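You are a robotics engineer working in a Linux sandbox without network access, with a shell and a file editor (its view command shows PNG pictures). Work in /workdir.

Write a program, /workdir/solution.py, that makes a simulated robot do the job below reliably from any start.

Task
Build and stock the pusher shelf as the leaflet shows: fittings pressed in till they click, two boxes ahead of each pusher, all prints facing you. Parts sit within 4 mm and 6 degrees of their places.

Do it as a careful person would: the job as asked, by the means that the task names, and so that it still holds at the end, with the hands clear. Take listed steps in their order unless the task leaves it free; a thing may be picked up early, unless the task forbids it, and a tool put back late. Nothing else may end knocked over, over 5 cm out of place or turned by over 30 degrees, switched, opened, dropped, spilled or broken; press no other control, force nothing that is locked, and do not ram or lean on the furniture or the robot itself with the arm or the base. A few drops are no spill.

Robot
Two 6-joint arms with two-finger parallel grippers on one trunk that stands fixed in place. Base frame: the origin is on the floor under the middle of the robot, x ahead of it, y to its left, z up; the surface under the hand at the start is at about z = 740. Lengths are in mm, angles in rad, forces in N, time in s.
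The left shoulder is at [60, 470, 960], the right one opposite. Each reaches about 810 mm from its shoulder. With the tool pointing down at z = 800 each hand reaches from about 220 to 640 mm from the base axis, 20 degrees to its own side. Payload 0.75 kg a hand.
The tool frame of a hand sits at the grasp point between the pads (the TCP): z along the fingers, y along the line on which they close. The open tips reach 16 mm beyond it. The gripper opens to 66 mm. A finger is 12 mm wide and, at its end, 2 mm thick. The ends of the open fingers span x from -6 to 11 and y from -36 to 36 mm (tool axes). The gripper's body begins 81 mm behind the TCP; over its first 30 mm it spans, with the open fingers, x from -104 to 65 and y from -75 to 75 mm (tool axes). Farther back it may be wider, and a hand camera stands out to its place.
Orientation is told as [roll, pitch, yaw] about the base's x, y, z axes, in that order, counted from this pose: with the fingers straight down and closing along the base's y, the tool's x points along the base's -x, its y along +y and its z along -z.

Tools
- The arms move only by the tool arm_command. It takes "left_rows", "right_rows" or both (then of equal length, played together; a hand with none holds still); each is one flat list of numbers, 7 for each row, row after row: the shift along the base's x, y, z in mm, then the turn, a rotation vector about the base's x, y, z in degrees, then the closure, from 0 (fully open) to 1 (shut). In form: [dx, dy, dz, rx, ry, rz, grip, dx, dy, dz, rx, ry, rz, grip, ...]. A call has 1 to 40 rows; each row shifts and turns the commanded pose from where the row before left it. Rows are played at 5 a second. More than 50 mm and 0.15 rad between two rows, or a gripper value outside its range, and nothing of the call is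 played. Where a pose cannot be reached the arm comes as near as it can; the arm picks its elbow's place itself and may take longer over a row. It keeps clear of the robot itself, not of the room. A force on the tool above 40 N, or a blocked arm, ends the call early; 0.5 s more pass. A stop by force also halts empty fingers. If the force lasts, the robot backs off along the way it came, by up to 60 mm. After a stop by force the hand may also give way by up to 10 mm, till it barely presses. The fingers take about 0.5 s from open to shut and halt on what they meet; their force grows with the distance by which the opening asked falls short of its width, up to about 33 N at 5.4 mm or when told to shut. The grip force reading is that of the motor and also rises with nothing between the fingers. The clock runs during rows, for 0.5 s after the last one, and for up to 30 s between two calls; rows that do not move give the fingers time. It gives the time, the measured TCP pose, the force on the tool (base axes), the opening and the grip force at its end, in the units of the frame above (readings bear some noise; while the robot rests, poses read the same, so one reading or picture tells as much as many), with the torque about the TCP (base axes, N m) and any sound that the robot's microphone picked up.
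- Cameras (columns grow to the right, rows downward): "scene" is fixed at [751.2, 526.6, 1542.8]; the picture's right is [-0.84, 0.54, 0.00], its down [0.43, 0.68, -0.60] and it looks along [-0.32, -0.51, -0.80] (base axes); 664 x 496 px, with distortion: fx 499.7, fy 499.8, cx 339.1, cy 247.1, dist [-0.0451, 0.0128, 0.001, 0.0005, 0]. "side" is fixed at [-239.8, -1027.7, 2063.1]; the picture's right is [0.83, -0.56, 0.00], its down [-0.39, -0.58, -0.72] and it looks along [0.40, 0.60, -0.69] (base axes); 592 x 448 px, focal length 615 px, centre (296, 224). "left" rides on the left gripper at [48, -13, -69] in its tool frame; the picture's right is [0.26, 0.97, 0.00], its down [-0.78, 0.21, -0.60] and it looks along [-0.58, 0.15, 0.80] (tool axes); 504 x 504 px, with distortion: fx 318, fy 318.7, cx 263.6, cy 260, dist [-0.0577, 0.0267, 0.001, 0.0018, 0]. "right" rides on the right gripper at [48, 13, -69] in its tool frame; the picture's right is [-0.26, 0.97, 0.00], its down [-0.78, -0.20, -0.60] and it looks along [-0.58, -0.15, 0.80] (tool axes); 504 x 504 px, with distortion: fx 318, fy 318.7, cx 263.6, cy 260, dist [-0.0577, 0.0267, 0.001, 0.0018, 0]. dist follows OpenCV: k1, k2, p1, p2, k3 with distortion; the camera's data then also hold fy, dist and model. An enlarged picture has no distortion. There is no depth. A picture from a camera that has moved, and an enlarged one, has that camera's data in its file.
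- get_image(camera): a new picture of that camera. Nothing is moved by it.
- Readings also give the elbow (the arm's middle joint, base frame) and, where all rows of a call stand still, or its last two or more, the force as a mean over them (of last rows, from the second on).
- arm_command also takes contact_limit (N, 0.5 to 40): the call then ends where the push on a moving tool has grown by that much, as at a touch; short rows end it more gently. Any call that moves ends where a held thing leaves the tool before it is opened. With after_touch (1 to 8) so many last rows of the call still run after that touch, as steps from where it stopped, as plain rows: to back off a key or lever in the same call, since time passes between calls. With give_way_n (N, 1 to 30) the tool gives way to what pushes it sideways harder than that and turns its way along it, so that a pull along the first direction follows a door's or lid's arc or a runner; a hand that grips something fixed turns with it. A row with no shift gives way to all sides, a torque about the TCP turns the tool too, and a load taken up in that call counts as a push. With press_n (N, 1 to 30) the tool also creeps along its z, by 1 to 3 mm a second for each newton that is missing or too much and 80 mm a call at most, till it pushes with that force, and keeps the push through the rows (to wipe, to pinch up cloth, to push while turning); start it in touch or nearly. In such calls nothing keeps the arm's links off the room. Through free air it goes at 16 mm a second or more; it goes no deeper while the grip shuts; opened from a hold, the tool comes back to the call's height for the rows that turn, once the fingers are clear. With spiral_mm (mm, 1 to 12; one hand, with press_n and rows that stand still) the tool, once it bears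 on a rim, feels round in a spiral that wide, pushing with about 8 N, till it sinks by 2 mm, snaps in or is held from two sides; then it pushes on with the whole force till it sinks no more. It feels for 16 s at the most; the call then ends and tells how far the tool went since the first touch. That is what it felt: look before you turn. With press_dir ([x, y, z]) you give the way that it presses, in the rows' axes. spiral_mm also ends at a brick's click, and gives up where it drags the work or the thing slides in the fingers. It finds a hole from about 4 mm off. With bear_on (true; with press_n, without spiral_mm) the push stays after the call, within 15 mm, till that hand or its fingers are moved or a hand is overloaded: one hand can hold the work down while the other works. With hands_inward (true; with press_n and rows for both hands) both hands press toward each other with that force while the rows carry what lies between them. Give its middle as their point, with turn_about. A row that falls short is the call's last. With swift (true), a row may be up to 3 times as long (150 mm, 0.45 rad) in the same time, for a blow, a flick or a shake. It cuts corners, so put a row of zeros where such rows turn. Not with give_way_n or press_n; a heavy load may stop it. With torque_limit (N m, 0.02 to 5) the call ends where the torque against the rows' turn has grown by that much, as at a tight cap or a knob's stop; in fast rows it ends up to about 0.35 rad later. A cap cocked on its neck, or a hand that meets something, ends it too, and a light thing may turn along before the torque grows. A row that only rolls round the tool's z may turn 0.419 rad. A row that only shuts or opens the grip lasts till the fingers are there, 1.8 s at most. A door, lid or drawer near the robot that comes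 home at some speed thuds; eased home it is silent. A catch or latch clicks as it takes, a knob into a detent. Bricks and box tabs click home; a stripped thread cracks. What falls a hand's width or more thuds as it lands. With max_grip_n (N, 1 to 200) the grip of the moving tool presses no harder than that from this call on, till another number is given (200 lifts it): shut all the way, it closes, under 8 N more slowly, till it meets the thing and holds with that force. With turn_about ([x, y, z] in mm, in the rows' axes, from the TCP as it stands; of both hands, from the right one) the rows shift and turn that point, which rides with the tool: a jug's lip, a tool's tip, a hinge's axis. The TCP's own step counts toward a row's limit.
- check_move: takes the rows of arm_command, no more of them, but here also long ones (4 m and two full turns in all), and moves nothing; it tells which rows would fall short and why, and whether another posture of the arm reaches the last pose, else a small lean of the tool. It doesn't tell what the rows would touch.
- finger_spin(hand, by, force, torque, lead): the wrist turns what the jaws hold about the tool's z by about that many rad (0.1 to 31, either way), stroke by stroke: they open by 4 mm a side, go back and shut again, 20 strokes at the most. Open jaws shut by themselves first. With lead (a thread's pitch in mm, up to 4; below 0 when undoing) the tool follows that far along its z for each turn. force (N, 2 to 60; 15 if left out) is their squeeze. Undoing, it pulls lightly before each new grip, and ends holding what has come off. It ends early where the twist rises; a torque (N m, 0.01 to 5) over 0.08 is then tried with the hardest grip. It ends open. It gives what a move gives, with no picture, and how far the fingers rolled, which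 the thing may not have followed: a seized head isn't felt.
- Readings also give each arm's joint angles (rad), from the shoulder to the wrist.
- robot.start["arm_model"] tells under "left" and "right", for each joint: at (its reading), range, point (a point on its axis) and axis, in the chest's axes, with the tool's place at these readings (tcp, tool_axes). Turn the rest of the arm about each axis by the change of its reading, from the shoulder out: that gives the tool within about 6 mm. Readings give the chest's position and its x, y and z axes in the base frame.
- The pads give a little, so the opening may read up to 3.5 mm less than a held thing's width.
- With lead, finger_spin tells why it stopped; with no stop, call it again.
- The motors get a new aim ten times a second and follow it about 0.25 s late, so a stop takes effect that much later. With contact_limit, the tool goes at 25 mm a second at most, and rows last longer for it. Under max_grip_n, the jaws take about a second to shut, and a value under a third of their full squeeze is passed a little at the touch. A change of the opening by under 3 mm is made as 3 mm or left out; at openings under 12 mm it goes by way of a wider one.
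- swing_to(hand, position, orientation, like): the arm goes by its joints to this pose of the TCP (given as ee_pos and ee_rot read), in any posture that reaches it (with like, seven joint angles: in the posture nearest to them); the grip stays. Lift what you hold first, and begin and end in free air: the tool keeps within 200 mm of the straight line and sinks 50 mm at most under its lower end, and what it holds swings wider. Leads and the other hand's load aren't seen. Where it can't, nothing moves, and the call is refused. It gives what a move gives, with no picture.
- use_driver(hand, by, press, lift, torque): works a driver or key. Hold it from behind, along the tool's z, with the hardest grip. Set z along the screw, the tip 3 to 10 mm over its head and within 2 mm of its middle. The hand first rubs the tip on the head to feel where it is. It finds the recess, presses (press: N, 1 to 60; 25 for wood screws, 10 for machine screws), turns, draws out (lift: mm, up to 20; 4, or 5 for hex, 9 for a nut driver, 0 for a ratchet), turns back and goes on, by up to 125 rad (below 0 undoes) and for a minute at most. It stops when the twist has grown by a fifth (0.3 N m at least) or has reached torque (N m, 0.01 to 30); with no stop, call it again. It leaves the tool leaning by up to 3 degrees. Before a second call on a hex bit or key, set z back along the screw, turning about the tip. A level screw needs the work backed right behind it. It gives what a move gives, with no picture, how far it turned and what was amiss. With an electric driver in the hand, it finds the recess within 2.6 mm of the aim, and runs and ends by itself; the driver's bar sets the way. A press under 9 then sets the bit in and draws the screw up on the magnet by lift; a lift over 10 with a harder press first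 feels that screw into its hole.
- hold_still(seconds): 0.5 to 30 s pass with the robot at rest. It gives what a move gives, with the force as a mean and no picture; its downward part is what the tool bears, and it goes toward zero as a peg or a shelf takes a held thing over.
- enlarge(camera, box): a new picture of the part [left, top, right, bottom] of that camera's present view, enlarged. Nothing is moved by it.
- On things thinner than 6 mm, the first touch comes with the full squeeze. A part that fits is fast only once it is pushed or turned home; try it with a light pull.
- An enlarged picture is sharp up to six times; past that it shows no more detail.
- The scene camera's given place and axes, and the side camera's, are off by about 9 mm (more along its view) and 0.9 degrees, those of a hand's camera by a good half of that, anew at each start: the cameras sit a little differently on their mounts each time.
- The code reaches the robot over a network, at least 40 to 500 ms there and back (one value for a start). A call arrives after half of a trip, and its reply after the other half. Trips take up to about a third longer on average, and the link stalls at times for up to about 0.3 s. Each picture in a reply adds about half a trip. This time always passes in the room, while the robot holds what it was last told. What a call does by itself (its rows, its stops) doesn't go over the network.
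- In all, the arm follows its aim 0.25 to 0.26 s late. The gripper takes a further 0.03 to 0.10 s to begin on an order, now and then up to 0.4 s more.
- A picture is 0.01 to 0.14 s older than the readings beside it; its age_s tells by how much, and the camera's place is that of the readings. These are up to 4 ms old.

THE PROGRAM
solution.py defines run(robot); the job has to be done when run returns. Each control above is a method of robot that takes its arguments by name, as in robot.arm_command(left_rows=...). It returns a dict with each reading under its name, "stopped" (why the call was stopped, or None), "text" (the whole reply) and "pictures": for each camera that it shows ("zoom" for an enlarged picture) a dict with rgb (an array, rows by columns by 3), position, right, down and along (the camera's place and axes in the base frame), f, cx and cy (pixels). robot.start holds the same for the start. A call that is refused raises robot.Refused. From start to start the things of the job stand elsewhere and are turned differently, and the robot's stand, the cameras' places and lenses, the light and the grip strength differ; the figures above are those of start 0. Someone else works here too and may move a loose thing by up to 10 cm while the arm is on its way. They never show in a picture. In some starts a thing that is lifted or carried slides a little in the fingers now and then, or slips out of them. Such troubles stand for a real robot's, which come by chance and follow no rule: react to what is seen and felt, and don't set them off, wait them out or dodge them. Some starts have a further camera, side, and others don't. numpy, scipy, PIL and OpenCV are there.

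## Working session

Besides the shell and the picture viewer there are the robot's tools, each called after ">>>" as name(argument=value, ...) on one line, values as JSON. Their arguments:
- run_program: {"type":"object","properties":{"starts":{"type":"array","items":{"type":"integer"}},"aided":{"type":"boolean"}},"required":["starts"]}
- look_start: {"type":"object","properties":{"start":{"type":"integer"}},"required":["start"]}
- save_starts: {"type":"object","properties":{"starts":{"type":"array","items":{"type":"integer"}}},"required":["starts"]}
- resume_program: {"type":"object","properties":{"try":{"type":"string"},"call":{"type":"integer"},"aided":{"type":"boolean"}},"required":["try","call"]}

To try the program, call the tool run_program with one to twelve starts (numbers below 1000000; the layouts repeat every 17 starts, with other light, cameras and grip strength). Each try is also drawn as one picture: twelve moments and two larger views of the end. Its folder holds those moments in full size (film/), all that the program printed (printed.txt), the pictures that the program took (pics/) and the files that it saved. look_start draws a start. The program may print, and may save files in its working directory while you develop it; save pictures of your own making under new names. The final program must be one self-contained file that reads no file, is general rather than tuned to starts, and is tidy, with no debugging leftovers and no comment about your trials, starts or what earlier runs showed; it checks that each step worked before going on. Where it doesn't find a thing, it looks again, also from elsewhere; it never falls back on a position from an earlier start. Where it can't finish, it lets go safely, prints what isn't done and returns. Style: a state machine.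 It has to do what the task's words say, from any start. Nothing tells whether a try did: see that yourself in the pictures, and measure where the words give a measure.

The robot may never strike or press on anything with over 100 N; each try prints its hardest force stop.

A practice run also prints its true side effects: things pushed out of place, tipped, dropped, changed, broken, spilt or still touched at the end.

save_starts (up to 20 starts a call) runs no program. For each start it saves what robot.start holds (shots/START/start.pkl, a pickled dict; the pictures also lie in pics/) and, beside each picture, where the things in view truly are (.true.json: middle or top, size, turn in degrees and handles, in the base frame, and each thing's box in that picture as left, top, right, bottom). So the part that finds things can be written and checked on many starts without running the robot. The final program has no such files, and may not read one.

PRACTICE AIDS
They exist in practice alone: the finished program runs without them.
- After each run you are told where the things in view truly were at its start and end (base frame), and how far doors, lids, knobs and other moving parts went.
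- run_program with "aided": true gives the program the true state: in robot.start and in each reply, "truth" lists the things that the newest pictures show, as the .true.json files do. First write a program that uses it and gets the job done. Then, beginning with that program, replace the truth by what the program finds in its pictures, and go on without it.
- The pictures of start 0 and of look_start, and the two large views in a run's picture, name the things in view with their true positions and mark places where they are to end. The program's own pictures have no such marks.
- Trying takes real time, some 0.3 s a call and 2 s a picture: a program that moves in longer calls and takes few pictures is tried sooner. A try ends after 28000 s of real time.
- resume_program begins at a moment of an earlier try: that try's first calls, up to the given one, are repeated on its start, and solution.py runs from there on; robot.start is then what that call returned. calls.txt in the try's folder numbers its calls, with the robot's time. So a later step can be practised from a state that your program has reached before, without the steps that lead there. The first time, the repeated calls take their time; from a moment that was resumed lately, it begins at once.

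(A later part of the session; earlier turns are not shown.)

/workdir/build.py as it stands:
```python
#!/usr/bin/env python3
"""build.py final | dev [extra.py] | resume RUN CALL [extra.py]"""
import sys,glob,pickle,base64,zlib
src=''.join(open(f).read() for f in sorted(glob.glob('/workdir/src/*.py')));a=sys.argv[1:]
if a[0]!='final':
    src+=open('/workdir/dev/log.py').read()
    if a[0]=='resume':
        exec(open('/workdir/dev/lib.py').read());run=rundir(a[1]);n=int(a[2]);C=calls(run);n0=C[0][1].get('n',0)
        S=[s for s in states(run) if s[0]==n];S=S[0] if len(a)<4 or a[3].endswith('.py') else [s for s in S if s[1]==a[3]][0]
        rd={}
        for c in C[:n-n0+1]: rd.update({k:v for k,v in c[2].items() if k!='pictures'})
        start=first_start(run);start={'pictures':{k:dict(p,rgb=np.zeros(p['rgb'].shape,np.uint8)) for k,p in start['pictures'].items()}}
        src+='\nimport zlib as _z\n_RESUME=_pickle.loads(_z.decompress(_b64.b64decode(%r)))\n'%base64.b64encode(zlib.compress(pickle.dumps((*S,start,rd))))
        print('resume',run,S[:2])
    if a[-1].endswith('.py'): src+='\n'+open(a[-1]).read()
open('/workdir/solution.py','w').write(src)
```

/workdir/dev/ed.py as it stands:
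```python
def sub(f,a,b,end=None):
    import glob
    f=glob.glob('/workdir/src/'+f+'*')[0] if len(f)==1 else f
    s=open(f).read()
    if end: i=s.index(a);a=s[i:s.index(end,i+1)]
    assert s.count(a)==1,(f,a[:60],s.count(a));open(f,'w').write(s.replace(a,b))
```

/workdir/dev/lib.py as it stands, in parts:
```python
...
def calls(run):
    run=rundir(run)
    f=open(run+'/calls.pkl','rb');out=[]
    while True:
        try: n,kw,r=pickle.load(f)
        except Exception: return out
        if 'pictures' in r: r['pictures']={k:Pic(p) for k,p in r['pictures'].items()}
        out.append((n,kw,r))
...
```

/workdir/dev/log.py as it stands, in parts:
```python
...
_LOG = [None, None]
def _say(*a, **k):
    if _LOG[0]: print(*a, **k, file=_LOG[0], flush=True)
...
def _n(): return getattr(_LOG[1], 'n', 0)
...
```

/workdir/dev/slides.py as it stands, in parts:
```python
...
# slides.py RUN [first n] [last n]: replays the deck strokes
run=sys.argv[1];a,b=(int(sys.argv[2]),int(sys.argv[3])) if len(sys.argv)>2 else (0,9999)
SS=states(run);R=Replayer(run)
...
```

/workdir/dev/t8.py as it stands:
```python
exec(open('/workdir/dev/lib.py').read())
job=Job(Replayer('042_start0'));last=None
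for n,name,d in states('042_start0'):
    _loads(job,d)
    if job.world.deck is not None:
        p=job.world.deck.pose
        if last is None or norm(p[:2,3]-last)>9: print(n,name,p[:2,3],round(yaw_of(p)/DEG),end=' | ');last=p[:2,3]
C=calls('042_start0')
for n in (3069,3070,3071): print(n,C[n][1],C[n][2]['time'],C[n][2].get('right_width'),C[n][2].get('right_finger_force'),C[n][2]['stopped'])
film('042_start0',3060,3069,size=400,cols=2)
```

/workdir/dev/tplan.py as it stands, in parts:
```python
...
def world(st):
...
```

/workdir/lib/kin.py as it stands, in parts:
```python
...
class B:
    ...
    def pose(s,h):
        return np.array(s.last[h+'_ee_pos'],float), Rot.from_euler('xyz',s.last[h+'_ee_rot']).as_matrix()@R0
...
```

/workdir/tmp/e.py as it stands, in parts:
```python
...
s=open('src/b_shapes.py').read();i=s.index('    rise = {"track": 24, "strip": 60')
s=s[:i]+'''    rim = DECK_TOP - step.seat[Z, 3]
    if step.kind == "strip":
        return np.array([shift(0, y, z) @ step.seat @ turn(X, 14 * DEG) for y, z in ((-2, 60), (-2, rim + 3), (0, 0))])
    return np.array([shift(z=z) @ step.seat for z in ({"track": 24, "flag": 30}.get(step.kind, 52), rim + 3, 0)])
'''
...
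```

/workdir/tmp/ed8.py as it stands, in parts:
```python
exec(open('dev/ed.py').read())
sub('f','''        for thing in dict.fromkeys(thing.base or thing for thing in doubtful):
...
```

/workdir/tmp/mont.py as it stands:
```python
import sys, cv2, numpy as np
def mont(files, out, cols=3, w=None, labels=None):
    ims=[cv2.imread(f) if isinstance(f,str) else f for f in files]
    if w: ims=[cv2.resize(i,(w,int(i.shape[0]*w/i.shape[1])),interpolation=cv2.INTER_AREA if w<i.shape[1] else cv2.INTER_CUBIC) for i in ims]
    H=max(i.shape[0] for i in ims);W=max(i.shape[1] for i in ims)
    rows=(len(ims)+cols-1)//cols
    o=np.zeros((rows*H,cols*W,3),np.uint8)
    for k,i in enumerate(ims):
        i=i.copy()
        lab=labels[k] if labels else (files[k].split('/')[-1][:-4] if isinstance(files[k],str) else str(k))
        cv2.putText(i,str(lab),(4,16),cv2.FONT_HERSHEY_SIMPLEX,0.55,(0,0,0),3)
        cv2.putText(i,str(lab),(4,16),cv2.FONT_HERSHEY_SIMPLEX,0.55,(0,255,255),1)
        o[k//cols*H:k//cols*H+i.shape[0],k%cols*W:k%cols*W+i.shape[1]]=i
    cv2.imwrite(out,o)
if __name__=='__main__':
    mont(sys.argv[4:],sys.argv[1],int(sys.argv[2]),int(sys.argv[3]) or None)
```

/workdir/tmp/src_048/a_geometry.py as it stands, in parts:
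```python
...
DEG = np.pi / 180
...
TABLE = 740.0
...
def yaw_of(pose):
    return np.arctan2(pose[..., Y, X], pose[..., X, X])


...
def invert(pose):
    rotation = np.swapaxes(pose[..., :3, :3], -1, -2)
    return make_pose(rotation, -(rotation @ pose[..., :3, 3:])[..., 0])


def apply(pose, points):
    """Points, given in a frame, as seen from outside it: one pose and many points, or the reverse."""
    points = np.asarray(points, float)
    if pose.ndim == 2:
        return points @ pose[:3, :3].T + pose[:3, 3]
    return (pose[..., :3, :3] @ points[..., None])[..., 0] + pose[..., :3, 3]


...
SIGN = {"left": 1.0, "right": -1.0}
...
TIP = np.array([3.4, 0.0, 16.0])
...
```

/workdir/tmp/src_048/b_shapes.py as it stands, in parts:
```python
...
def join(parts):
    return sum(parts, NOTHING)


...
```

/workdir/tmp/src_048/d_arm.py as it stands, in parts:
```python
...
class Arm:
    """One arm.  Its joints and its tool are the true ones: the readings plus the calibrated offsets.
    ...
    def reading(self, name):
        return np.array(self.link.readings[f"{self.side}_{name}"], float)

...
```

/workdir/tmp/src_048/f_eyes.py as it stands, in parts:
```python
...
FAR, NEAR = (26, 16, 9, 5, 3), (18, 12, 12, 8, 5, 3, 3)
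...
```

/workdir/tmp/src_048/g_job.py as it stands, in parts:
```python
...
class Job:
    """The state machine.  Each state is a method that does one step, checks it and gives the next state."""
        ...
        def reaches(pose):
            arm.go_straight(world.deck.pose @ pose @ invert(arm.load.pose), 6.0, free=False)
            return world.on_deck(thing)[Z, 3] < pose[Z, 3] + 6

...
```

```bash
cd /workdir; export OMP_NUM_THREADS=1 OPENBLAS_NUM_THREADS=1; python3 dev/slides.py 048_start63 | head -90
```

```text
104 right grip 41 [-14.1  50.   14.7] lean 38 532,1,180 -> 536,-60,-171 9
     109 529,-10,-179 z0.3 lead 1 tips [ 0.3 -1.9  1.5] w 40.9 F [ 8.1  7.7 -8.7] Tz -0.11 sh 0.73
     111 527,-30,-179 z0.3 lead 1 tips [ 0.3 -1.8  1.8] w 40.9 F [ 7.2  6.1 -8. ] Tz -0.15 sh 0.73
     113 531,-53,-179 z1.4 lead 1 tips [ 0.3 -1.7  2. ] w 40.9 F [ 6.3  6.  -8.1] Tz 0.22 sh 0.73
     115 544,-67,-171 z1.7 lead 1 tips [ 0.4 -1.6  2.1] w 40.9 F [-9.2 -1.9 -3.7] Tz -0.28 sh 0.73
     117 544,-67,-172 z1.6 lead 1 tips [ 0.3 -1.6  2.3] w 40.9 F [11.4  4.6 -5.9] Tz 0.04 sh 0.73
     119 544,-67,-172 z1.6 lead 1 tips [ 0.4 -1.6  2.3] w 40.9 F [ 4.5  0.7 -1.9] Tz -0.16 sh 0.72
     121 544,-67,-172 z1.6 lead 1 tips [ 0.3 -1.5  2.3] w 40.9 F [-5.5 -5.7 -1.1] Tz -0.1 sh 0.73
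   end 542,-66,-172
133 right grip 41 [42.   0.  12.4] lean 8 542,-66,-172 -> 542,-66,-149 7
     138 546,-69,-169 z1.0 lead 1 tips [ 0.5 -0.1  1.5] w 41.0 F [ 6.7  5.2 -7.7] Tz -0.36 sh 0.87
     140 547,-73,-160 z0.8 lead 2 tips [ 0.1 -0.6  1.1] w 41.2 F [-8.4 -7.9 -4. ] Tz -0.5 sh 0.88
     142 544,-69,-150 z0.0 lead 2 tips [ 0.5 -0.   2.5] w 41.3 F [-8.7 -8.1 -2.7] Tz -0.4 sh 0.84
   end 543,-68,-150
154 left grip 41 [-14.1 -40.   14.7] lean 38 543,-68,-150 -> 543,-68,-113 10
     159 544,-67,-149 z1.0 lead 4 tips [-0.4  2.1  1.5] w 41.2 F [ 7.6 -6.  -5.6] Tz -0.55 sh 0.77
     161 542,-67,-146 z0.3 lead 13 tips [ 3.   7.4 12.7] w 0.0 F [ 3.  -3.8  0.2] Tz 0.0 sh 0.73
   end 542,-67,-146
191 left grip 41 [-14.1   0.   14.7] lean 38 532,-22,-144 -> 536,-30,-113 9
     196 536,-26,-143 z1.0 lead 2 tips [-0.3  2.9  1.2] w 41.0 F [-8.6 10.1 -1.6] Tz -0.23 sh 0.75
     198 536,-30,-133 z1.2 lead 5 tips [-0.5  1.8  1.4] w 41.7 F [-4.5  6.5 -2.3] Tz -0.24 sh 0.73
     200 534,-30,-126 z0.9 lead 10 tips [0.1 4.1 4.3] w 41.4 F [-6.4  8.2 -1.4] Tz -0.33 sh 0.73
     202 534,-30,-126 z1.4 lead 15 tips [-0.5 10.4 14.2] w 0.0 F [ 3.4 -4.7 -1. ] Tz 0.08 sh 0.74
   end 532,-29,-126
214 left grip 41 [-14.1   0.   14.7] lean 38 532,-29,-126 -> 532,-29,-108 6
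     219 532,-28,-125 z1.3 lead 4 tips [-0.4  0.8  4.4] w 41.0 F [ 8.1 -9.6 -9. ] Tz -0.17 sh 0.76
     221 532,-27,-122 z1.7 lead 11 tips [-0.4  6.  18. ] w 0.0 F [0.1 0.6 0.5] Tz -0.01 sh 0.74
   end 531,-26,-122
237 left grip 41 [-14.1 -20.   14.7] lean 38 531,-26,-122 -> 531,-26,-95 8
     242 528,-27,-119 z1.0 lead 1 tips [-0.1  2.6  1.5] w 40.9 F [-5.8  8.2 -2.5] Tz -0.47 sh 0.75
     244 526,-30,-112 z1.2 lead 4 tips [-0.7  3.7  1.8] w 41.2 F [-6.1  8.  -1.9] Tz -0.34 sh 0.77
     246 524,-31,-103 z1.5 lead 7 tips [-0.9  4.5  2.4] w 41.6 F [-8.9  9.7 -2.4] Tz -0.44 sh 0.74
     248 533,-35,-101 z0.0 lead 13 tips [-3.8  2.9 11.3] w 0.0 F [-1.4  2.7  0.2] Tz -0.01 sh 0.64
   end 524,-33,-100
263 right grip 41 [ 42.  -20.   12.4] lean 8 524,-33,-100 -> 512,-105,-90 8
     268 516,-48,-97 z0.8 lead 0 tips [-0.4  0.5  1.7] w 41.0 F [ 6.9  9.5 -6.6] Tz -0.05 sh 0.70
     270 511,-67,-94 z0.8 lead 0 tips [-0.4  0.5  2. ] w 41.0 F [ 5.7  9.8 -6.6] Tz 0.05 sh 0.69
     272 510,-89,-90 z0.8 lead 0 tips [-0.4  0.5  2.4] w 41.0 F [ 3.9  8.1 -6.9] Tz 0.09 sh 0.70
     274 510,-101,-89 z0.7 lead 0 tips [-0.4  0.4  2.7] w 41.0 F [ 4.9  7.5 -7. ] Tz 0.08 sh 0.69
   end 509,-102,-89
```

```bash
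cd /workdir; export OMP_NUM_THREADS=1 OPENBLAS_NUM_THREADS=1; cat dev/log.py; sed -n 150,157p runs/048_start63/calls.txt | cut -c1-200; python3 dev/brief.py 048_start63 160 195 1 | cut -c1-220; cat tmp/t8.py
```

```text
import pickle as _pickle, time as _time, traceback as _tb, io as _io, base64 as _b64, sys as _sys
np.set_printoptions(suppress=True, precision=1, linewidth=200)
class _P(_pickle.Pickler):
    def persistent_id(s, o):
        if isinstance(o, type) and globals().get(o.__name__) is o and o.__name__ not in ('Counter',): return 'c:' + o.__name__
        if isinstance(o, Link): return 'link'
        if isinstance(o, Shape): return 's:' + [k for k, v in SHAPES.items() if v is o][0]
def _dumps(job):
    f = _io.BytesIO(); _P(f).dump(dict(job.__dict__, clicks=job.link.clicks)); return f.getvalue()
def _loads(job, data):
    class U(_pickle.Unpickler):
        def persistent_load(s, i): return job.link if i == 'link' else globals()[i[2:]] if i[0] == 'c' else SHAPES[i[2:]]
    job.__dict__.update(U(_io.BytesIO(data)).load()); job.link.clicks = job.__dict__.pop('clicks')
class _Logger:
    def __init__(s, robot, n=0):
        s.r = robot; s.start = robot.start; s.Refused = robot.Refused; s.n = n; s.f = open('calls.pkl', 'wb'); s.t = 0
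        s.put(('start', {'n': n}, robot.start))
    def put(s, item):
        name, kw, r = item; r = dict(r)
        if 'pictures' in r:
            r['pictures'] = {k: dict(p, rgb=cv2.imencode('.png', p['rgb'])[1]) for k, p in r['pictures'].items() if name in ('start', 'get_image', 'enlarge')}
        _pickle.dump((name, kw, r), s.f); s.f.flush()
    def __getattr__(s, name):
        def f(**kw):
            r = getattr(s.r, name)(**kw); s.n += 1; s.put((name, kw, r)); s.t = r.get('time', s.t)
            if r.get('heard'): _say('      heard', r['heard'])
            return r
        return f
_LOG = [None, None]
def _say(*a, **k):
    if _LOG[0]: print(*a, **k, file=_LOG[0], flush=True)
def _wrap(cls, name, before=None, after=None):
    inner = getattr(cls, name)
    def f(s, *a, **kw):
        t = _time.process_time(); b = before and before(s, *a, **kw)
        try: r = inner(s, *a, **kw)
        except Trouble as e:
            if cls is Job: _say('  TROUBLE in', name, e)
            raise
        if after: after(s, r, b, _time.process_time() - t, *a, **kw)
        return r
    f.__name__ = name; setattr(cls, name, f)
def _n(): return getattr(_LOG[1], 'n', 0)
def _state(name):
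    def before(job):
        p = job.plan; d = ''
        if name == 'reach': d = '%s %s score %.0f at %s legs %s' % (p.thing.kind, p.step and p.step.name, p.score, p.thing.middle, [(l.side, l.grip.width, round(float(np.arccos(-l.grip.pose[2, 2].clip(-1, 1)) / DEG))) for l in p.legs])
        _say('[%d t=%.0f] %s %s' % (_n(), getattr(_LOG[1], 't', 0), name, d))
        if isinstance(_LOG[1], _Logger):
            with open('states.pkl', 'ab') as f: _pickle.dump((_n(), name, _dumps(job)), f)
    def after(job, r, b, t):
        if name == 'survey':
            for th in job.world.things: _say('    ', th.kind, th.middle, round(yaw_of(th.pose) / DEG), 'UNREAD' * (th in job.unread))
            _say('     offsets', [a.offsets / DEG for a in job.arms.values()], 'cpu %.0f' % t)
    _wrap(Job, name, before, after)
for _s in 'calibrate survey choose reach pick drag slide_deck hand_over set_down insert fit_in stock press_home check give_up step_done search recover read_box review inspect report park'.split():
    if hasattr(Job, _s): _state(_s)
def _m0(e, views, fr, reaches, steady=None):
    return {t: t.pose for t in fr}
def _m1(e, r, b, t, views, fr, reaches, steady=None):
    first = next(iter(fr)); held = [a for a in e.arms.values() if a.load]
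    d = difference(b[first], first.pose)
    if reaches is FAR: return _say('      try %d' % (100 * r[first]), d[:3], end='')
    _say('    %d measure %s d=%s' % (_n(), ' '.join('%s%d' % (k.kind[:2], 100 * v) for k, v in r.items()), d * [1, 1, 1, 57, 57, 57]), 'drift', *[((e.arms[v.side].offsets - e.arms[v.side].usual_offsets) * 1e3).round().astype(int) for v in views],
         *['hand %s' % (difference(np.eye(4), shift(*-TIP) @ a.load.pose @ a.load.grip.pose @ shift(*TIP)) * [1, 1, 1, 57, 57, 57]) for a in held], '%.1fs' % t)
_wrap(Eyes, 'measure', _m0, _m1)
_wrap(Job, 'sight', None, lambda j, r, b, t, th, *a, **k: _say('      sight', difference(j.plan.legs[-1].target, r) * [1, 1, 1, 57, 57, 57]))
_wrap(Arm, 'home_in', lambda s, *a, **k: _n(), lambda s, r, b, t, *a, **k: _say('    %d home_in %d moves left %s' % (_n(), _n() - b, r)))
_wrap(Arm, 'push', None, lambda s, r, b, t, *a, **k: _say('    %d push F %s tip %s' % (_n(), s.reading('contact_force'), apply(s.tool, TIP))))
_wrap(Arm, 'ease', None, lambda s, r, b, t, *a, **k: _say('    %d ease F %s tip %s' % (_n(), s.reading('contact_force'), apply(s.tool, TIP))))
_wrap(Arm, 'take_weight', None, lambda s, r, b, t, *a, **k: _say('    %d take_weight %s F %s' % (_n(), s.burden * 1e3, s.reading('contact_force'))))
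_wrap(Arm, 'touch_down', None, lambda s, r, b, t, *a, **k: _say('    %d touch_down F %s tip %s' % (_n(), s.reading('contact_force'), apply(s.tool, TIP))))
_wrap(Arm, 'take', None, lambda s, r, b, t, *a, **k: _say('    %d take width %.1f tip %s' % (_n(), s.width, apply(s.tool, TIP))))
_RESUME = None
_STOP = None
def _one_thread():
    import ctypes
    cv2.setNumThreads(1)
        for f in ('scipy_openblas_set_num_threads64_', 'scipy_openblas_set_num_threads'):
            try: getattr(ctypes.CDLL(p), f)(1)
            except Exception: pass
def run(robot):
    try: _one_thread()
    except Exception as e: print(e)
    _LOG[0] = open('log.txt', 'w'); _LOG[1] = _Logger(robot, _RESUME[0] if _RESUME else 0)
    job = Job(_LOG[1]); state = None
    if _STOP: _STOP(job)
    if _RESUME:
        job.link.readings.update(_RESUME[4]); _LOG[1].start = _RESUME[3]; job.link.readings.update(robot.start)
        _loads(job, _RESUME[2]); state = getattr(job, _RESUME[1])
    try: job.run(state)
    except Exception: _say(_tb.format_exc()); print(_tb.format_exc()[-600:])
    import resource; _say('END', _n(), _LOG[1].t, 'cpu %.0f' % _time.process_time(), 'MB', resource.getrusage(0).ru_maxrss >> 10)
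150 276.1 s get_image
151 279.2 s arm_command
152 279.4 s get_image
153 281.2 s arm_command
154 282.3 s arm_command
155 283.9 s arm_command
156 285.9 s arm_command
157 287.6 s arm_command

[165 t=297] reach deck None score 2 [(right, 36.5, 15)] !!reach the deck is not where it was
 171:recover
 174:search
[182 t=333] reach deck None score 5 [(left, 41, 38)] h2 h0
 191:slide_deck P-7@16.0 194 take_weight [0 -10.3 -7 2.3 -12.8 0] F [4.6 -3.5 -7.2]
def _STOP(job):
    job.TROUBLES=12
```

```bash
cd /workdir; export OMP_NUM_THREADS=1 OPENBLAS_NUM_THREADS=1; cat > tmp/e1.py <<'E'
def _STOP(job):
    job.TROUBLES=12
_tw=Arm.take_weight
Arm.take_weight=lambda s,f: _tw(s,0)
_ch=Job.choose
def choose(s):
    if s.world.deck_is_placed or s.world.deck.moves>6: return None
    return _ch(s)
Job.choose=choose
E
./build.py resume 048_start63 154 slide_deck tmp/e1.py
```

```text
resume /workdir/runs/048_start63 (154, 'slide_deck')
```

>>> resume_program(try="048_start63", call=154)

```text
start 63: the program ran to its end; ended at 413 s after 94 calls; force stops 0; side effects: none; picture: runs/049_start63/film.png
truly, at the start (base frame, mm): pusher shelf deck middle [529.0, -1.0, 748.0], turned -180.0 degrees; eye cream box middle [385.0, 262.0, 781.0], turned 113.0 degrees; eye cream box middle [359.0, -299.0, 781.0], turned 92.0 degrees; neck cream box middle [446.0, 219.0, 781.0], turned -63.0 degrees; neck cream box middle [377.0, -159.0, 781.0], turned 77.0 degrees; hand cream box middle [315.0, 301.0, 781.0], turned -172.0 degrees; hand cream box middle [306.0, -98.0, 781.0], turned 141.0 degrees; price strip middle [308.0, 113.0, 764.0], turned -84.0 degrees; lane divider middle [366.0, 381.0, 745.0], turned 102.0 degrees; lane divider middle [558.0, 247.0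, 745.0], turned 70.0 degrees; lane divider middle [571.0, 145.0, 745.0], turned -88.0 degrees; lane divider middle [595.0, 352.0, 745.0], turned 86.0 degrees; front fence middle [347.0, 117.0, 771.0], turned -84.0 degrees; pusher track middle [529.0, -132.0, 750.0], turned -96.0 degrees; pusher track middle [497.0, -217.0, 750.0], turned -116.0 degrees; pusher track middle [471.0, -303.0, 750.0], turned -91.0 degrees
truly, at the end (base frame, mm): pusher shelf deck middle [504.0, -107.0, 748.0], turned -87.0 degrees; eye cream box middle [385.0, 262.0, 781.0], turned 113.0 degrees; eye cream box middle [359.0, -299.0, 781.0], turned 92.0 degrees; neck cream box middle [446.0, 219.0, 781.0], turned -63.0 degrees; neck cream box middle [377.0, -159.0, 781.0], turned 77.0 degrees; hand cream box middle [315.0, 301.0, 781.0], turned -172.0 degrees; hand cream box middle [306.0, -98.0, 781.0], turned 141.0 degrees; price strip middle [308.0, 113.0, 764.0], turned -84.0 degrees; lane divider middle [366.0, 381.0, 745.0], turned 102.0 degrees; lane divider middle [558.0, 247.0, 745.0], turned 70.0 degrees; lane divider middle [571.0, 145.0, 745.0], turned -88.0 degrees; lane divider middle [595.0, 352.0, 745.0], turned 86.0 degrees; front fence middle [347.0, 117.0, 771.0], turned -84.0 degrees; pusher track middle [296.0, -232.0, 750.0], turned 0.0 degrees; pusher track middle [478.0, -253.0, 750.0], turned -90.0 degrees; pusher track middle [471.0, -303.0, 750.0], turned -91.0 degrees
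```

```bash
cd /workdir; export OMP_NUM_THREADS=1 OPENBLAS_NUM_THREADS=1; python3 - <<'E'
exec(open('dev/ed.py').read())
sub('dev/log.py',"""    if reaches is FAR: return""","""    if reaches[0] == 40 and _JOB:
        side, grip, poses = _JOB[0].plan.legs[0]; arm = e.arms[side]; deck = e.world.deck
        return _say('    %d stroke %.0f,%.0f,%.0f z%.1f lead %.0f tips %s w %.1f F %s Tz %s sh %.2f' % (_n(), *deck.pose[:2, 3], yaw_of(deck.pose) / DEG, deck.pose[2, 3] - TABLE, yaw_of(invert(deck.pose) @ arm.tool @ invert(grip.pose)) / DEG, apply(invert(deck.pose) @ arm.tool, TIP) - apply(grip.pose, TIP), arm.width, arm.reading('contact_force'), arm.reading('torque')[2], r[deck]))
    if reaches is FAR: return""")
sub('dev/log.py',"_RESUME = None\n","_RESUME = None\n_JOB = []\n")
sub('dev/log.py',"job = Job(_LOG[1]); state = None","job = Job(_LOG[1]); state = None; _JOB.append(job)")
sub('dev/log.py',"        _say('[%d t=%.0f]","        if name == 'slide_deck': d = '%s grip %s %s lean %.0f ' % (p.legs[0].side, p.legs[0].grip.width, apply(p.legs[0].grip.pose, TIP), np.arccos(-p.legs[0].grip.pose[2, 2]) / DEG) + ' -> '.join('%.0f,%.0f,%.0f' % (*q[:2, 3], yaw_of(q) / DEG) for q in p.legs[0].target[[0, -1]])\n        _say('[%d t=%.0f]")
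E
cat > tmp/sl2.py <<'E'
import sys
s=open('/workdir/dev/slides.py').read().replace("run=sys.argv[1]","_tw=Arm.take_weight\nArm.take_weight=lambda s,f:_tw(s,0)\nrun=sys.argv[1]")
exec(s)
E
python3 tmp/sl2.py 049_start63
```

```text
154 left grip 41 [-14.1 -40.   14.7] lean 38 543,-68,-150 -> 543,-68,-113 10
     159 544,-67,-149 z0.9 lead 4 tips [-0.4  2.   1.4] w 41.2 F [ 7.7 -5.9 -3.2] Tz -0.61 sh 0.77
     161 540,-65,-146 z0.5 lead 14 tips [5.6 5.8 8.1] w 0.0 F [-0.8 -0.8  0. ] Tz 0.07 sh 0.75
   end 540,-64,-146
173 left grip 41 [-14.1 -40.   14.7] lean 38 540,-64,-146 -> 540,-64,-109 10
     178 539,-64,-145 z0.8 lead 3 tips [-0.1  2.8  1.5] w 41.2 F [ 7.4 -6.2 -4.9] Tz -0.5 sh 0.77
     180 537,-61,-142 z1.1 lead 13 tips [-0.2  5.9  3.4] w 42.3 F [-1.2  5.8  2.5] Tz -0.5 sh 0.76
     182 536,-62,-141 z0.8 lead 19 tips [6.2 5.6 3.7] w 0.0 F [-2.6  2.4  0.7] Tz 0.0 sh 0.71
   end 537,-64,-141
197 right grip 41 [42.   0.  11.8] lean 0 537,-64,-141 -> 537,-64,-127 5
     202 525,-56,-136 z0.3 lead 0 tips [1.  2.7 2.6] w 41.0 F [-13.8  -9.1   3.4] Tz -0.19 sh 0.86
     204 534,-58,-130 z1.6 lead 3 tips [0.1 1.8 0.6] w 41.4 F [-9.  -2.3  3.2] Tz -0.6 sh 0.90
     206 536,-60,-127 z0.4 lead 3 tips [1.  3.3 2.5] w 41.4 F [ 5.9 10.3 -3.2] Tz -0.46 sh 0.87
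   end 536,-62,-126
221 right grip 41 [42.   0.  12.4] lean 8 536,-62,-126 -> 512,-105,-90 15
     226 535,-64,-126 z1.1 lead 0 tips [-0.4  2.6  1.3] w 41.0 F [ 1.4  5.8 -4.8] Tz -0.08 sh 0.72
     228 548,-75,-118 z1.0 lead 0 tips [-0.4  2.9  1.7] w 41.0 F [-10.9  -7.4   1.6] Tz -0.35 sh 0.71
     230 553,-78,-111 z1.1 lead 3 tips [-0.6  3.3  2. ] w 41.4 F [-4.  -1.3  0. ] Tz -0.61 sh 0.69
     232 560,-81,-103 z1.1 lead 6 tips [-0.7 -0.2  2.3] w 42.0 F [-5.3 -3.1  1. ] Tz -0.77 sh 0.70
     234 555,-81,-94 z0.8 lead 9 tips [-0.8  1.   2.4] w 43.0 F [ 9.1  5.  -3.6] Tz -0.81 sh 0.69
     236 534,-92,-89 z1.1 lead 8 tips [-0.9 -0.1  2.4] w 42.8 F [10.5  5.8 -5.1] Tz -0.41 sh 0.69
     238 514,-106,-87 z0.3 lead 6 tips [-0.8 -2.7  3.2] w 42.3 F [10.1  4.9 -6.1] Tz -0.34 sh 0.67
     240 514,-106,-88 z0.6 lead 4 tips [-0.7 -4.   3.1] w 41.6 F [ 7.8  4.2 -5.4] Tz -0.13 sh 0.67
     242 507,-107,-87 z1.1 lead 1 tips [-0.4  1.3  2.7] w 41.2 F [ 8.2  4.7 -3.6] Tz -0.16 sh 0.69
     244 512,-106,-88 z1.1 lead 1 tips [-0.3 -4.4  2.5] w 41.0 F [-6.8 -7.5  2.6] Tz 0.43 sh 0.69
   end 507,-106,-87
```

```bash
cd /workdir; export OMP_NUM_THREADS=1 OPENBLAS_NUM_THREADS=1; cat tmp/qp.py; python3 tmp/qp.py 048_start62 048_start63 048_start65 048_start55 2>&1 | cut -c1-250 | head -70; ls tmp/sights_048*
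```

```text
exec(open('/workdir/dev/lib.py').read())
np.set_printoptions(precision=1)
for run in sys.argv[1:]:
    SS=states(run);R=Replayer(run)
    for k,s in enumerate(SS):
        if s[1]!='press_home': continue
        job=Job(R);_loads(job,s[2])
        if job.plan.thing.kind not in BOX_LOOKS: continue
        out=[];a=job.builder;seat=job.world.deck.pose@job.plan.step.seat
        for i in range(s[0]-2,SS[k+1][0]+1):
            job.link.readings.update(R.C[i][2]);p=apply(invert(seat)@a.tool,TIP)
            if p[2]<104 and 'right_rows' in R.C[i][1]: out.append('%.0f,%.0f,%.0f F%.0f'%(*p,a.reading('contact_force')[2]))
        j2=Job(R);_loads(j2,SS[k+2][2])
        print(run[-2:],s[0],job.plan.thing.kind[:3],' | '.join(out),'=>',difference(j2.plan.step.seat,j2.world.on_deck(j2.plan.thing))*[1,1,1,57,57,57] if j2.plan else '')
62 992 tea 1,3,85 F1 | 1,4,85 F1 | -4,0,98 F2 | -5,-0,86 F9 | -3,0,86 F2 => [ 3.1  0.7  1.3 -0.2 -6.4 -0.1]
62 1089 pur -0,6,83 F4 | -0,5,84 F5 | 0,1,100 F2 | 1,0,96 F1 | 0,0,83 F4 | 0,0,83 F9 | 0,0,83 F3 => [ 1.4  0.7  0.   0.1 -0.2  0.2]
62 1189 ora -2,5,84 F2 | -2,5,84 F1 | 1,1,98 F0 | 1,1,83 F4 | 1,1,83 F8 | 1,1,84 F2 => [-0.2  0.7  0.3  0.3 -0.4  0.1]
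63 759 tea -1,4,88 F2 | -1,3,86 F2 | -3,2,99 F2 | -3,1,98 F2 | -4,-2,97 F1 | -5,-1,85 F4 | -5,-0,85 F12 | -7,-1,85 F4 => [ 1.2 -1.3  1.9 -0.5 -5.2 -0.5]
63 851 pur 1,6,89 F2 | 1,5,88 F1 | 3,2,98 F1 | 2,0,96 F-1 | 1,0,83 F5 | 1,1,82 F12 | 1,0,83 F2 => [-1.1 -0.6  1.1  0.   0.1  0.3]
63 943 ora 1,4,84 F4 | 1,4,85 F6 | 1,0,99 F2 | 1,1,84 F6 | 1,1,83 F9 | 1,1,84 F2 => [1.5 0.5 1.  1.  0.1 0.1]
65 750 tea -0,7,87 F2 | -1,6,86 F2 | 1,3,98 F2 | -1,-0,96 F-0 | -2,-0,83 F1 | -3,-0,82 F8 | -3,0,84 F-0 => [-2.  -0.5  0.5 -0.1 -0.1  0.4]
65 845 pur 2,5,84 F2 | 1,5,83 F5 | 2,1,99 F2 | 0,-0,98 F1 | 0,0,87 F6 | 2,1,86 F10 | 2,1,87 F-2 => [ 0.2  0.1  1.8 -0.  -4.7  0.1]
65 939 ora -1,5,84 F3 | -1,5,85 F5 | 1,-0,97 F2 | -0,1,84 F3 | 0,1,83 F9 | -0,1,84 F1 => [-1.2  0.8  0.6  0.9 -0.4 -0.1]
55 604 tea 1,5,84 F2 | 1,5,83 F2 | -1,1,98 F2 | -1,-0,83 F2 | -2,-0,82 F6 | -1,-0,82 F12 | -1,-0,83 F0 => [ 1.1 -0.2  1.2  0.4 -1.1  0.4]
55 700 pur 0,4,84 F1 | 1,3,83 F2 | 2,1,100 F2 | 1,0,98 F1 | -1,2,84 F2 | -2,1,83 F7 | -3,1,82 F10 | -5,2,83 F1 => [ 0.4  0.4 -0.  -0.1 -0.  -0.1]
55 802 ora -0,4,84 F4 | -0,4,84 F6 | 0,0,98 F2 | -0,-1,83 F3 | -0,-1,83 F9 | -0,-1,83 F1 => [ 0.5  0.6  0.6  0.6 -0.3  0.1]
tmp/sights_048_start51.pkl
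tmp/sights_048_start52.pkl
tmp/sights_048_start54.pkl
tmp/sights_048_start55.pkl
tmp/sights_048_start56.pkl
tmp/sights_048_start58.pkl
tmp/sights_048_start59.pkl
tmp/sights_048_start62.pkl
tmp/sights_048_start63.pkl
```

```bash
cd /workdir; export OMP_NUM_THREADS=1 OPENBLAS_NUM_THREADS=1; cat tmp/chain.py | head -30; python3 tmp/chain.py divider 048_start5{1,2,4,5,6,8,9} 048_start6{2,3,5} | cut -c1-260
```

```text
exec(open('/workdir/dev/lib.py').read())
kind=sys.argv[1];S=[d for d in all_sights(*sys.argv[2:]) if d['kind']==kind and d['state'] in('insert','fit_in')]
last=None;P=[]
for d in S:
    job,V,things=load_sight(d);th=things[-1];arm=job.builder
    if not arm.load: continue
    key=(d['run'],arm.load.grip.pose.tobytes())
    if key!=last: pose=squared(arm.load.pose,arm.load.grip);print(d['run'])
    last=key;old=difference(job.plan.legs[-1].target,job.world.on_deck(th))
    job.world.set_local_poses({th:pose})
    try:
        if d['state']=='insert': job.eyes.confirm(V,job.world.deck,*[th]*(kind!='fence'),afresh=True)
        else: job.eyes.confirm(V,*things)
    except Trouble as e: print(e)
    pose=arm.load.pose;sh=job.eyes.measure(V,{th:FIXED+1e-3,job.world.deck:FIXED},(3,));job.world.set_local_poses({th:pose})
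    np.set_printoptions(precision=1)
    print('  ',d['n'],d['state'],difference(job.plan.legs[-1].target,job.world.on_deck(th))*[1,1,1,57,57,57],'hand',difference(np.eye(4),shift(*-TIP)@pose@arm.load.grip.pose@shift(*TIP))*[1,1,1,57,57,57],'%.2f'%sh[th])
048_start51
   282 insert [ -1.6   5.1 107.7   1.1  -1.5  -0.4] hand [ 5.1 -0.1 -3.7 -0.7  0.5 -0.2] 0.58
   286 fit_in [ 0.9 -1.7  9.5 -0.5 -0.3 -0.1] hand [ 4.3 -0.3 -3.6 -0.5 -0.1 -0.2] 0.73
   289 fit_in [ 1.3 -1.3  9.  -0.5 -0.4  0.1] hand [ 3.9 -0.3 -3.7 -0.5 -0.2 -0.2] 0.73
048_start51
   334 insert [-1.5 -4.5 92.5  0.5 -0.2  2.1] hand [-5.2 -0.1  4.4  0.4  0.6 -0.9] 0.53
   343 fit_in [-0.2 -0.7  4.9  0.1 -0.2  0.8] hand [-6.3 -0.2  4.6  0.3  1.1 -1.1] 0.69
   388 insert [ 1.2 -1.3 90.1  0.4 -0.1  0.5] hand [-3.8 -0.   3.8  0.6  0.1 -0.8] 0.56
   392 fit_in [ 1.5  0.2  6.   0.7 -0.3  0.5] hand [-5.1 -0.3  4.4 -0.2  0.6 -1.4] 0.61
048_start51
   475 insert [ -0.7  -0.6 100.4   0.4   0.5  -0.4] hand [-0.5 -0.2 -0.7 -0.7 -0.4  0.1] 0.57
   481 fit_in [ 1.2 -1.3  7.9 -0.8  0.3 -0.3] hand [-0.5 -0.1 -0.8 -0.7  0.  -0.1] 0.73
048_start52
   429 insert [  5.3  11.  105.8  -0.4  -1.   -0.2] hand [ 4.3 -0.4 -3.8 -1.  -0.5 -0.2] 0.62
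   433 fit_in [-0.8 -1.   9.3 -1.  -0.2 -0. ] hand [ 3.4 -0.4 -3.3 -0.8 -1.3  0. ] 0.74
048_start52
   472 insert [ 1.3 -1.8 90.1 -0.2 -0.8  0.7] hand [-4.9 -0.5  4.3  0.   0.2 -0.8] 0.44
   479 fit_in [ 0.2 -0.2  5.9  0.3  0.7  0.5] hand [-5.2 -0.2  5.2  0.8  0.3 -0.7] 0.65
048_start52
   568 insert [ 2.7 -1.7 99.9 -0.2 -0.1 -0.5] hand [ 0.4  0.1 -1.2  0.1 -0.2  0.2] 0.61
   575 fit_in [-0.2 -3.2  4.2 -3.2  0.1  0.9] hand [ 0.9 -0.1  0.3 -1.   3.5 -0.1] 0.69
   582 fit_in [ 0.1 -0.8  7.7  0.4 -0.3  0.3] hand [ 1.  -0.1  0.4 -0.7  3.1 -0.2] 0.74
   591 fit_in [-0.3  1.2  4.5  1.2 -0.6 -0.1] hand [ 0.7 -0.   0.3 -0.4  2.4 -0.4] 0.73
048_start54
   483 insert [ -0.    0.9 103.6  -0.3  -1.1  -0.2] hand [ 2.7 -0.1  1.8 -0.5 -1.  -0.4] 0.62
   489 fit_in [ 0.4 -1.4  7.2 -0.2 -1.1  0. ] hand [ 1.7 -0.3  1.3 -0.8 -0.9 -0.4] 0.77
   493 fit_in [ 0.   0.3  7.9  0.2 -1.1 -0.1] hand [ 1.6 -0.3  1.3 -0.8 -0.8 -0.4] 0.77
   501 fit_in [-2.8  2.3  5.5  0.4 -0.2 -0.4] hand [ 1.6 -0.3  1.3 -0.5 -1.  -0.3] 0.73
048_start54
   547 insert [-2.1 -0.6 94.  -0.2 -0.3  0.9] hand [ 1.3 -0.   4.1  0.1  0.5  0.1] 0.65
   550 fit_in [ 0.4 -0.2  7.2 -0.1 -1.3  0.4] hand [ 1.4 -0.2  5.  -0.7  0.6 -0.4] 0.79
048_start54
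   587 insert [-1.8 -1.9 97.6  0.2  0.4 -0.9] hand [ 2.4  0.1  0.9 -0.3 -0.7  0.4] 0.61
   590 fit_in [ 0.6 -0.9  8.   0.1  0.1  0. ] hand [ 2.6 -0.2  0.8 -0.8 -0.8  0.2] 0.75
048_start54
   630 insert [ 1.6 -7.  93.9 -5.1 -1.2 -0.2] hand [ 0.4 -0.2  1.4 -0.8 -4.9 -0. ] 0.62
   633 fit_in [ 0.  -1.1  8.3 -0.   0.4 -0.1] hand [ 0.2 -0.3  1.3 -0.6 -5.3 -0.1] 0.77
   638 fit_in [-0.3  0.5  8.3  0.4  0.4 -0. ] hand [ 0.3 -0.3  1.2 -0.7 -5.3 -0.1] 0.75
   647 fit_in [ 0.3  0.8  0.6  0.9  0.6 -0.2] hand [ 0.2 -0.4  1.1 -0.6 -4.6 -0.2] 0.73
048_start55
   270 insert [  1.2   4.7 101.8  -0.6  -0.4   0.2] hand [ 1.2 -0.1  0.5 -0.4 -0.3 -0.3] 0.57
   279 fit_in [ 0.6 -2.7  9.6 -0.3 -1.4  0.3] hand [-0.1 -0.6  0.3 -1.1 -0.4 -0.2] 0.77
   283 fit_in [ 0.3  0.1  8.4 -0.  -0.4  0.1] hand [-0.8 -0.6  0.5 -1.2 -0.5 -0.2] 0.73
048_start55
   320 insert [-2.4 -5.5 96.  -0.3  0.5  0.8] hand [-2.8 -0.1  1.4  0.7 -0.2 -0.2] 0.54
   329 fit_in [ 0.4 -0.4  7.4  0.5 -0.3  0.8] hand [-4.2 -0.4  2.2  0.3 -0.1 -0.7] 0.71
048_start55
   372 insert [-0.8 -2.1 99.8 -0.5 -0.8 -0.6] hand [ 0.4 -0.3  0.9 -0.7 -0.8 -0. ] 0.63
   378 fit_in [-0.5 -0.9  7.3  0.1 -1.2 -0.1] hand [-1.  -0.7  0.7 -1.5 -1.2 -0.4] 0.73
048_start55
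   435 insert [-3.6 -2.6 95.3  0.4  0.5  1.1] hand [-2.5 -0.2  2.8  0.4  0.2 -0.6] 0.48
   440 fit_in [-0.6 -1.4  5.5  0.4 -0.   0.4] hand [-3.6 -0.4  3.   0.3  0.3 -0.8] 0.67
   444 fit_in [-0.3  0.3  7.9  0.9 -0.4  0.3] hand [-3.  -0.5  3.3  0.   0.4 -1. ] 0.67
048_start56
   483 insert [ 2.1 -3.8 90.8 -0.8 -0.5  0. ] hand [-3.6  0.1  1.3  0.1  0.2 -0.2] 0.61
   487 fit_in [ 1.  -1.3  6.   0.  -0.8  0.1] hand [-4.  -0.2  2.8 -0.9  0.4 -0.7] 0.72
   528 insert [-2.3 -3.9 95.9 -0.5 -0.3 -0.1] hand [-1.5  0.1  1.8 -0.1  0.1 -0.4] 0.53
   532 fit_in [ 1.4 -1.3  6.6  0.3 -0.3 -0.1] hand [-2.8 -0.2  2.5 -0.9  0.2 -0.8] 0.70
   536 fit_in [-0.2  1.1  8.   0.7 -0.1 -0.4] hand [-2.4 -0.3  2.5 -1.2  0.  -0.8] 0.68
048_start56
   629 insert [ 1.7 -2.2 98.1 -1.2 -0.1 -0.2] hand [ 0.7  0.2  0.1 -0.4  0.2 -0. ] 0.53
   635 fit_in [ 0.7 -0.9  6.8 -0.2  1.  -0.2] hand [ 0.9 -0.3  0.2 -1.1  0.4 -0.1] 0.77
048_start56
   672 insert [ -1.6  -2.1 102.4  -1.1   0.2   0.7] hand [-0.3  0.  -2.5 -0.7  0.7 -0.3] 0.61
   677 fit_in [ 0.2 -1.4  6.7 -0.6 -0.4 -0.5] hand [-0.2 -0.1 -2.6 -0.4  1.1 -0. ] 0.81
   683 fit_in [-0.3  0.2  9.8 -0.1 -0.4 -0.1] hand [-0.2 -0.1 -2.8 -0.5  1.   0. ] 0.80
048_start58
   352 insert [ 7.7 -6.5 93.1 -2.7 -0.8 -0.3] hand [ 0.5  0.1  0.7 -0.  -2.6  0.1] 0.70
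   356 fit_in [ 1.  -0.8  6.9  0.4 -0.5  0.4] hand [-1.  -0.1  1.4 -0.4 -2.5 -0.3] 0.88
048_start58
   395 insert [-0.8 -3.  96.9 -1.6 -0.4 -1.3] hand [ 0.2  0.2  1.7 -0.1  0.9  0.4] 0.66
   399 fit_in [ 1.3 -0.5  7.4 -0.4 -0.2  0.1] hand [ 0.7  0.2  1.8 -0.3  1.   0.2] 0.80
048_start58
   441 insert [ 1.  -0.8 99.2  0.2 -0.1 -0.3] hand [ 1.9  0.1  1.3 -0.1  0.   0.2] 0.66
   444 fit_in [ 0.9 -1.   6.5  0.   0.7  0. ] hand [ 2.  -0.2  1.2 -0.8  0.5 -0. ] 0.76
048_start58
   486 insert [ 0.4  3.3 97.7  0.   0.4  0.1] hand [ 1.9 -0.1  2.7 -0.4  0.4  0.1] 0.67
   491 fit_in [ 1.4 -0.7  8.1  0.3 -0.4 -0.2] hand [ 2.6 -0.   2.9 -0.5  0.8  0. ] 0.79
048_start59
   753 insert [-0.8 -7.3 95.7 -3.6  0.3  1. ] hand [-3.6 -0.3  4.8  0.3 -3.8 -1. ] 0.50
   757 fit_in [-0.5  0.1  6.8  0.3  0.2  0.3] hand [-3.7 -0.3  5.5  0.4 -3.6 -1.1] 0.66
   796 insert [ 1.7 -3.1 93.1 -0.4 -0.4 -0.1] hand [-1.9 -0.   1.9 -0.2 -0.4 -0.7] 0.65
   803 fit_in [-0.4 -0.1  7.1  0.4  0.9  0.4] hand [-2.6  0.1  2.   0.3 -0.4 -0.5] 0.71
048_start59
   891 insert [-0.4  2.5 98.4 -0.2 -0.9  0.6] hand [ 1.9 -0.2  0.1 -0.7 -0.1 -0.7] 0.65
   897 fit_in [ 0.8 -1.3  7.3 -0.1 -0.9  0. ] hand [ 1.2 -0.3  0.5 -1.2 -0.4 -0.7] 0.67
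048_start59
   936 insert [ 0.1  1.6 96.4 -0.4 -0.   0.7] hand [-0.8  0.1  3.  -0.  -0.7 -0.7] 0.50
   943 fit_in [-0.7 -1.   7.6 -0.1  1.  -0.1] hand [-1.3  0.1  2.   0.6 -0.6 -0.4] 0.69
048_start62
   606 insert [ 2.8 -4.9 92.7 -1.1 -1.2  0.9] hand [-2.  -0.2  3.   0.1 -0.6 -0.6] 0.64
   609 fit_in [ 0.4 -0.9  5.7 -0.   0.3  0.5] hand [-3.  -0.4  3.8  0.5 -0.3 -0.4] 0.75
048_start62
   657 insert [ -0.5   4.  103.7   0.2  -0.5   0.7] hand [ 3.3  0.2 -1.9  0.2  0.  -0.1] 0.63
   661 fit_in [ 0.9 -2.1  8.6 -0.1 -1.3 -0.1] hand [ 1.4 -0.5 -2.5 -0.9 -0.1 -0.2] 0.76
   664 fit_in [0.3 0.3 7.6 0.2 1.  0.1] hand [ 1.7  0.1 -2.3  0.3  0.1  0. ] 0.74
048_start62
   723 insert [-2.6 -6.3 92.  -1.5  0.1  0.5] hand [ 5.9  0.6  3.2 -0.4  1.3 -0.2] 0.58
   732 fit_in [0.1 0.8 7.9 1.  0.9 1. ] hand [ 6.8  0.2  3.  -1.4  0.8 -0.6] 0.73
   741 fit_in [-0.1  0.2  1.4  0.8  1.7  0.5] hand [ 6.5  0.2  3.2 -1.7  1.1 -0.5] 0.63
048_start62
   781 insert [-0.5 -5.1 95.7 -0.4 -0.7 -0.5] hand [4.2 0.2 2.2 0.  0.  0.3] 0.61
   787 fit_in [ 0.7 -1.5  7.1  0.6 -0.5  0.9] hand [ 5.6  0.2  1.4 -0.6 -0.8 -0.4] 0.73
   790 fit_in [ 0.1  0.4  7.2  1.  -0.1  0.4] hand [ 5.7  0.1  1.4 -0.5 -0.9 -0.5] 0.74
   799 fit_in [-0.2  0.3  1.6  0.8  0.3 -0.3] hand [ 4.9  0.   1.6 -0.5 -1.  -0.5] 0.68
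048_start63
   437 insert [  5.2  -4.3 100.   -0.2  -0.6  -0.1] hand [ 2.1  0.   2.8 -0.4  0.3 -0.1] 0.64
   443 fit_in [-0.6 -0.5  7.5  0.2 -0.5  0.2] hand [ 1.3 -0.3  3.4 -0.6  0.4 -0.2] 0.86
048_start63
   486 insert [-1.9 -7.6 96.3 -0.9 -0.5 -0.2] hand [-5.9 -0.   0.5 -0.5 -0.4 -0.4] 0.63
   491 fit_in [-0.4 -1.3  6.1 -0.1  0.6 -0.1] hand [-6.4 -0.4  0.8 -0.5 -0.6 -0.2] 0.83
   494 fit_in [ 0.2 -0.4  7.3  0.1  0.7 -0.2] hand [-6.3 -0.4  0.8 -0.5 -0.5 -0.1] 0.84
048_start63
   532 insert [-3.7  2.4 97.5 -1.  -0.5 -0.2] hand [-2.3  0.1  2.7  0.2  0.4  0.3] 0.61
   537 fit_in [ 0.  -0.3  7.8 -0.1  0.1  0.3] hand [-1.1  0.   1.8 -0.3  0.2  0.1] 0.79
   540 fit_in [ 0.7  0.2  7.7  0.  -0.3 -0.1] hand [-1.1  0.2  1.7  0.1  0.4  0.1] 0.78
048_start63
   597 insert [-2.  -5.4 93.9 -0.9  1.3  0.7] hand [ 5.5  0.1  3.5 -1.3  0.4 -0.3] 0.59
   600 fit_in [-1.1 -1.   7.2 -0.1  0.   0.2] hand [ 6.3  0.   3.1 -1.5  0.7  0.1] 0.74
   603 fit_in [ 0.1 -0.4  6.4  0.2 -0.3  0.3] hand [ 6.1  0.1  3.1 -1.6  0.7  0. ] 0.74
   612 fit_in [-0.2 -0.4  1.6  0.6 -0.3 -0.1] hand [ 6.6 -0.1  3.1 -1.2  0.3 -0.5] 0.74
```

```bash
cd /workdir; export OMP_NUM_THREADS=1 OPENBLAS_NUM_THREADS=1; cat > tmp/drops.py <<'E'
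exec(open('/workdir/dev/lib.py').read())
np.set_printoptions(precision=0)
for d in sorted(glob.glob('/workdir/runs/04[5-9]_start*')+glob.glob('/workdir/runs/0[5-9]?_start*')):
    if not os.path.exists(d+'/log.txt'): continue
    L=open(d+'/log.txt').read()
    if 'has left the' not in L: continue
    C=calls(d);n0=C[0][1].get('n',0)
    for side in SIGN:
        w=None;t0=None
        for i,(n,kw,r) in enumerate(C):
            if f'{side}_width' not in r: continue
            rows=kw.get(f'{side}_rows')
            if rows and rows[-1]>0.99 and t0 is None and r[f'{side}_width']>0.6: t0=(i,r['time'],np.array(r[f'{side}_ee_pos']),r[f'{side}_width'])
            if rows and rows[-1]<0.99: t0=None
            if t0 and r[f'{side}_width']<0.5:
                if t0[3] not in (41,) and abs(t0[3]-41)>0.6: print(d[-11:],side,'grip',t0[0]+n0,'w',t0[3],'at',t0[2],'lost',i+n0,'dt %.0f'%(r['time']-t0[1]),np.array(r[f'{side}_ee_pos']),r['stopped'],r.get('heard'))
                t0=None
E
python3 tmp/drops.py | cut -c1-220
```

```text
046_start19 right grip 73 w 28.8 at [ 522. -252.  761.] lost 74 dt 2 [ 522. -252.  805.] stopped in row 5 (right hand): the held thing left the tool; the commanded pose is now the measured one None
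046_start19 right grip 159 w 36.5 at [ 478. -127.  767.] lost 187 dt 46 [ 525. -214.  775.] stopped in row 1 (right hand): the held thing left the tool; the commanded pose is now the measured one None
046_start26 left grip 465 w 43.1 at [611. 224. 755.] lost 466 dt 2 [611. 225. 796.] stopped in row 6 (left hand): the held thing left the tool; the commanded pose is now the measured one None
048_start52 left grip 348 w 43.0 at [365. 431. 757.] lost 351 dt 8 [425. 339. 900.] stopped in row 9 (left hand): the held thing left the tool; the commanded pose is now the measured one None
048_start54 right grip 284 w 28.8 at [ 461. -329.  760.] lost 285 dt 2 [ 463. -328.  807.] stopped in row 6 (right hand): the held thing left the tool; the commanded pose is now the measured one None
048_start54 right grip 903 w 26.2 at [ 318. -166.  818.] lost 905 dt 4 [ 321. -162.  956.] stopped in row 4 (right hand): the held thing left the tool; the commanded pose is now the measured one None
048_start63 left grip 556 w 42.8 at [606. 226. 757.] lost 557 dt 2 [606. 227. 799.] stopped in row 6 (left hand): the held thing left the tool; the commanded pose is now the measured one None
048_start63 right grip 323 w 28.8 at [ 466. -302.  762.] lost 325 dt 5 [507. -90. 794.] stopped in row 13 (right hand): the held thing left the tool; the commanded pose is now the measured one None
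```

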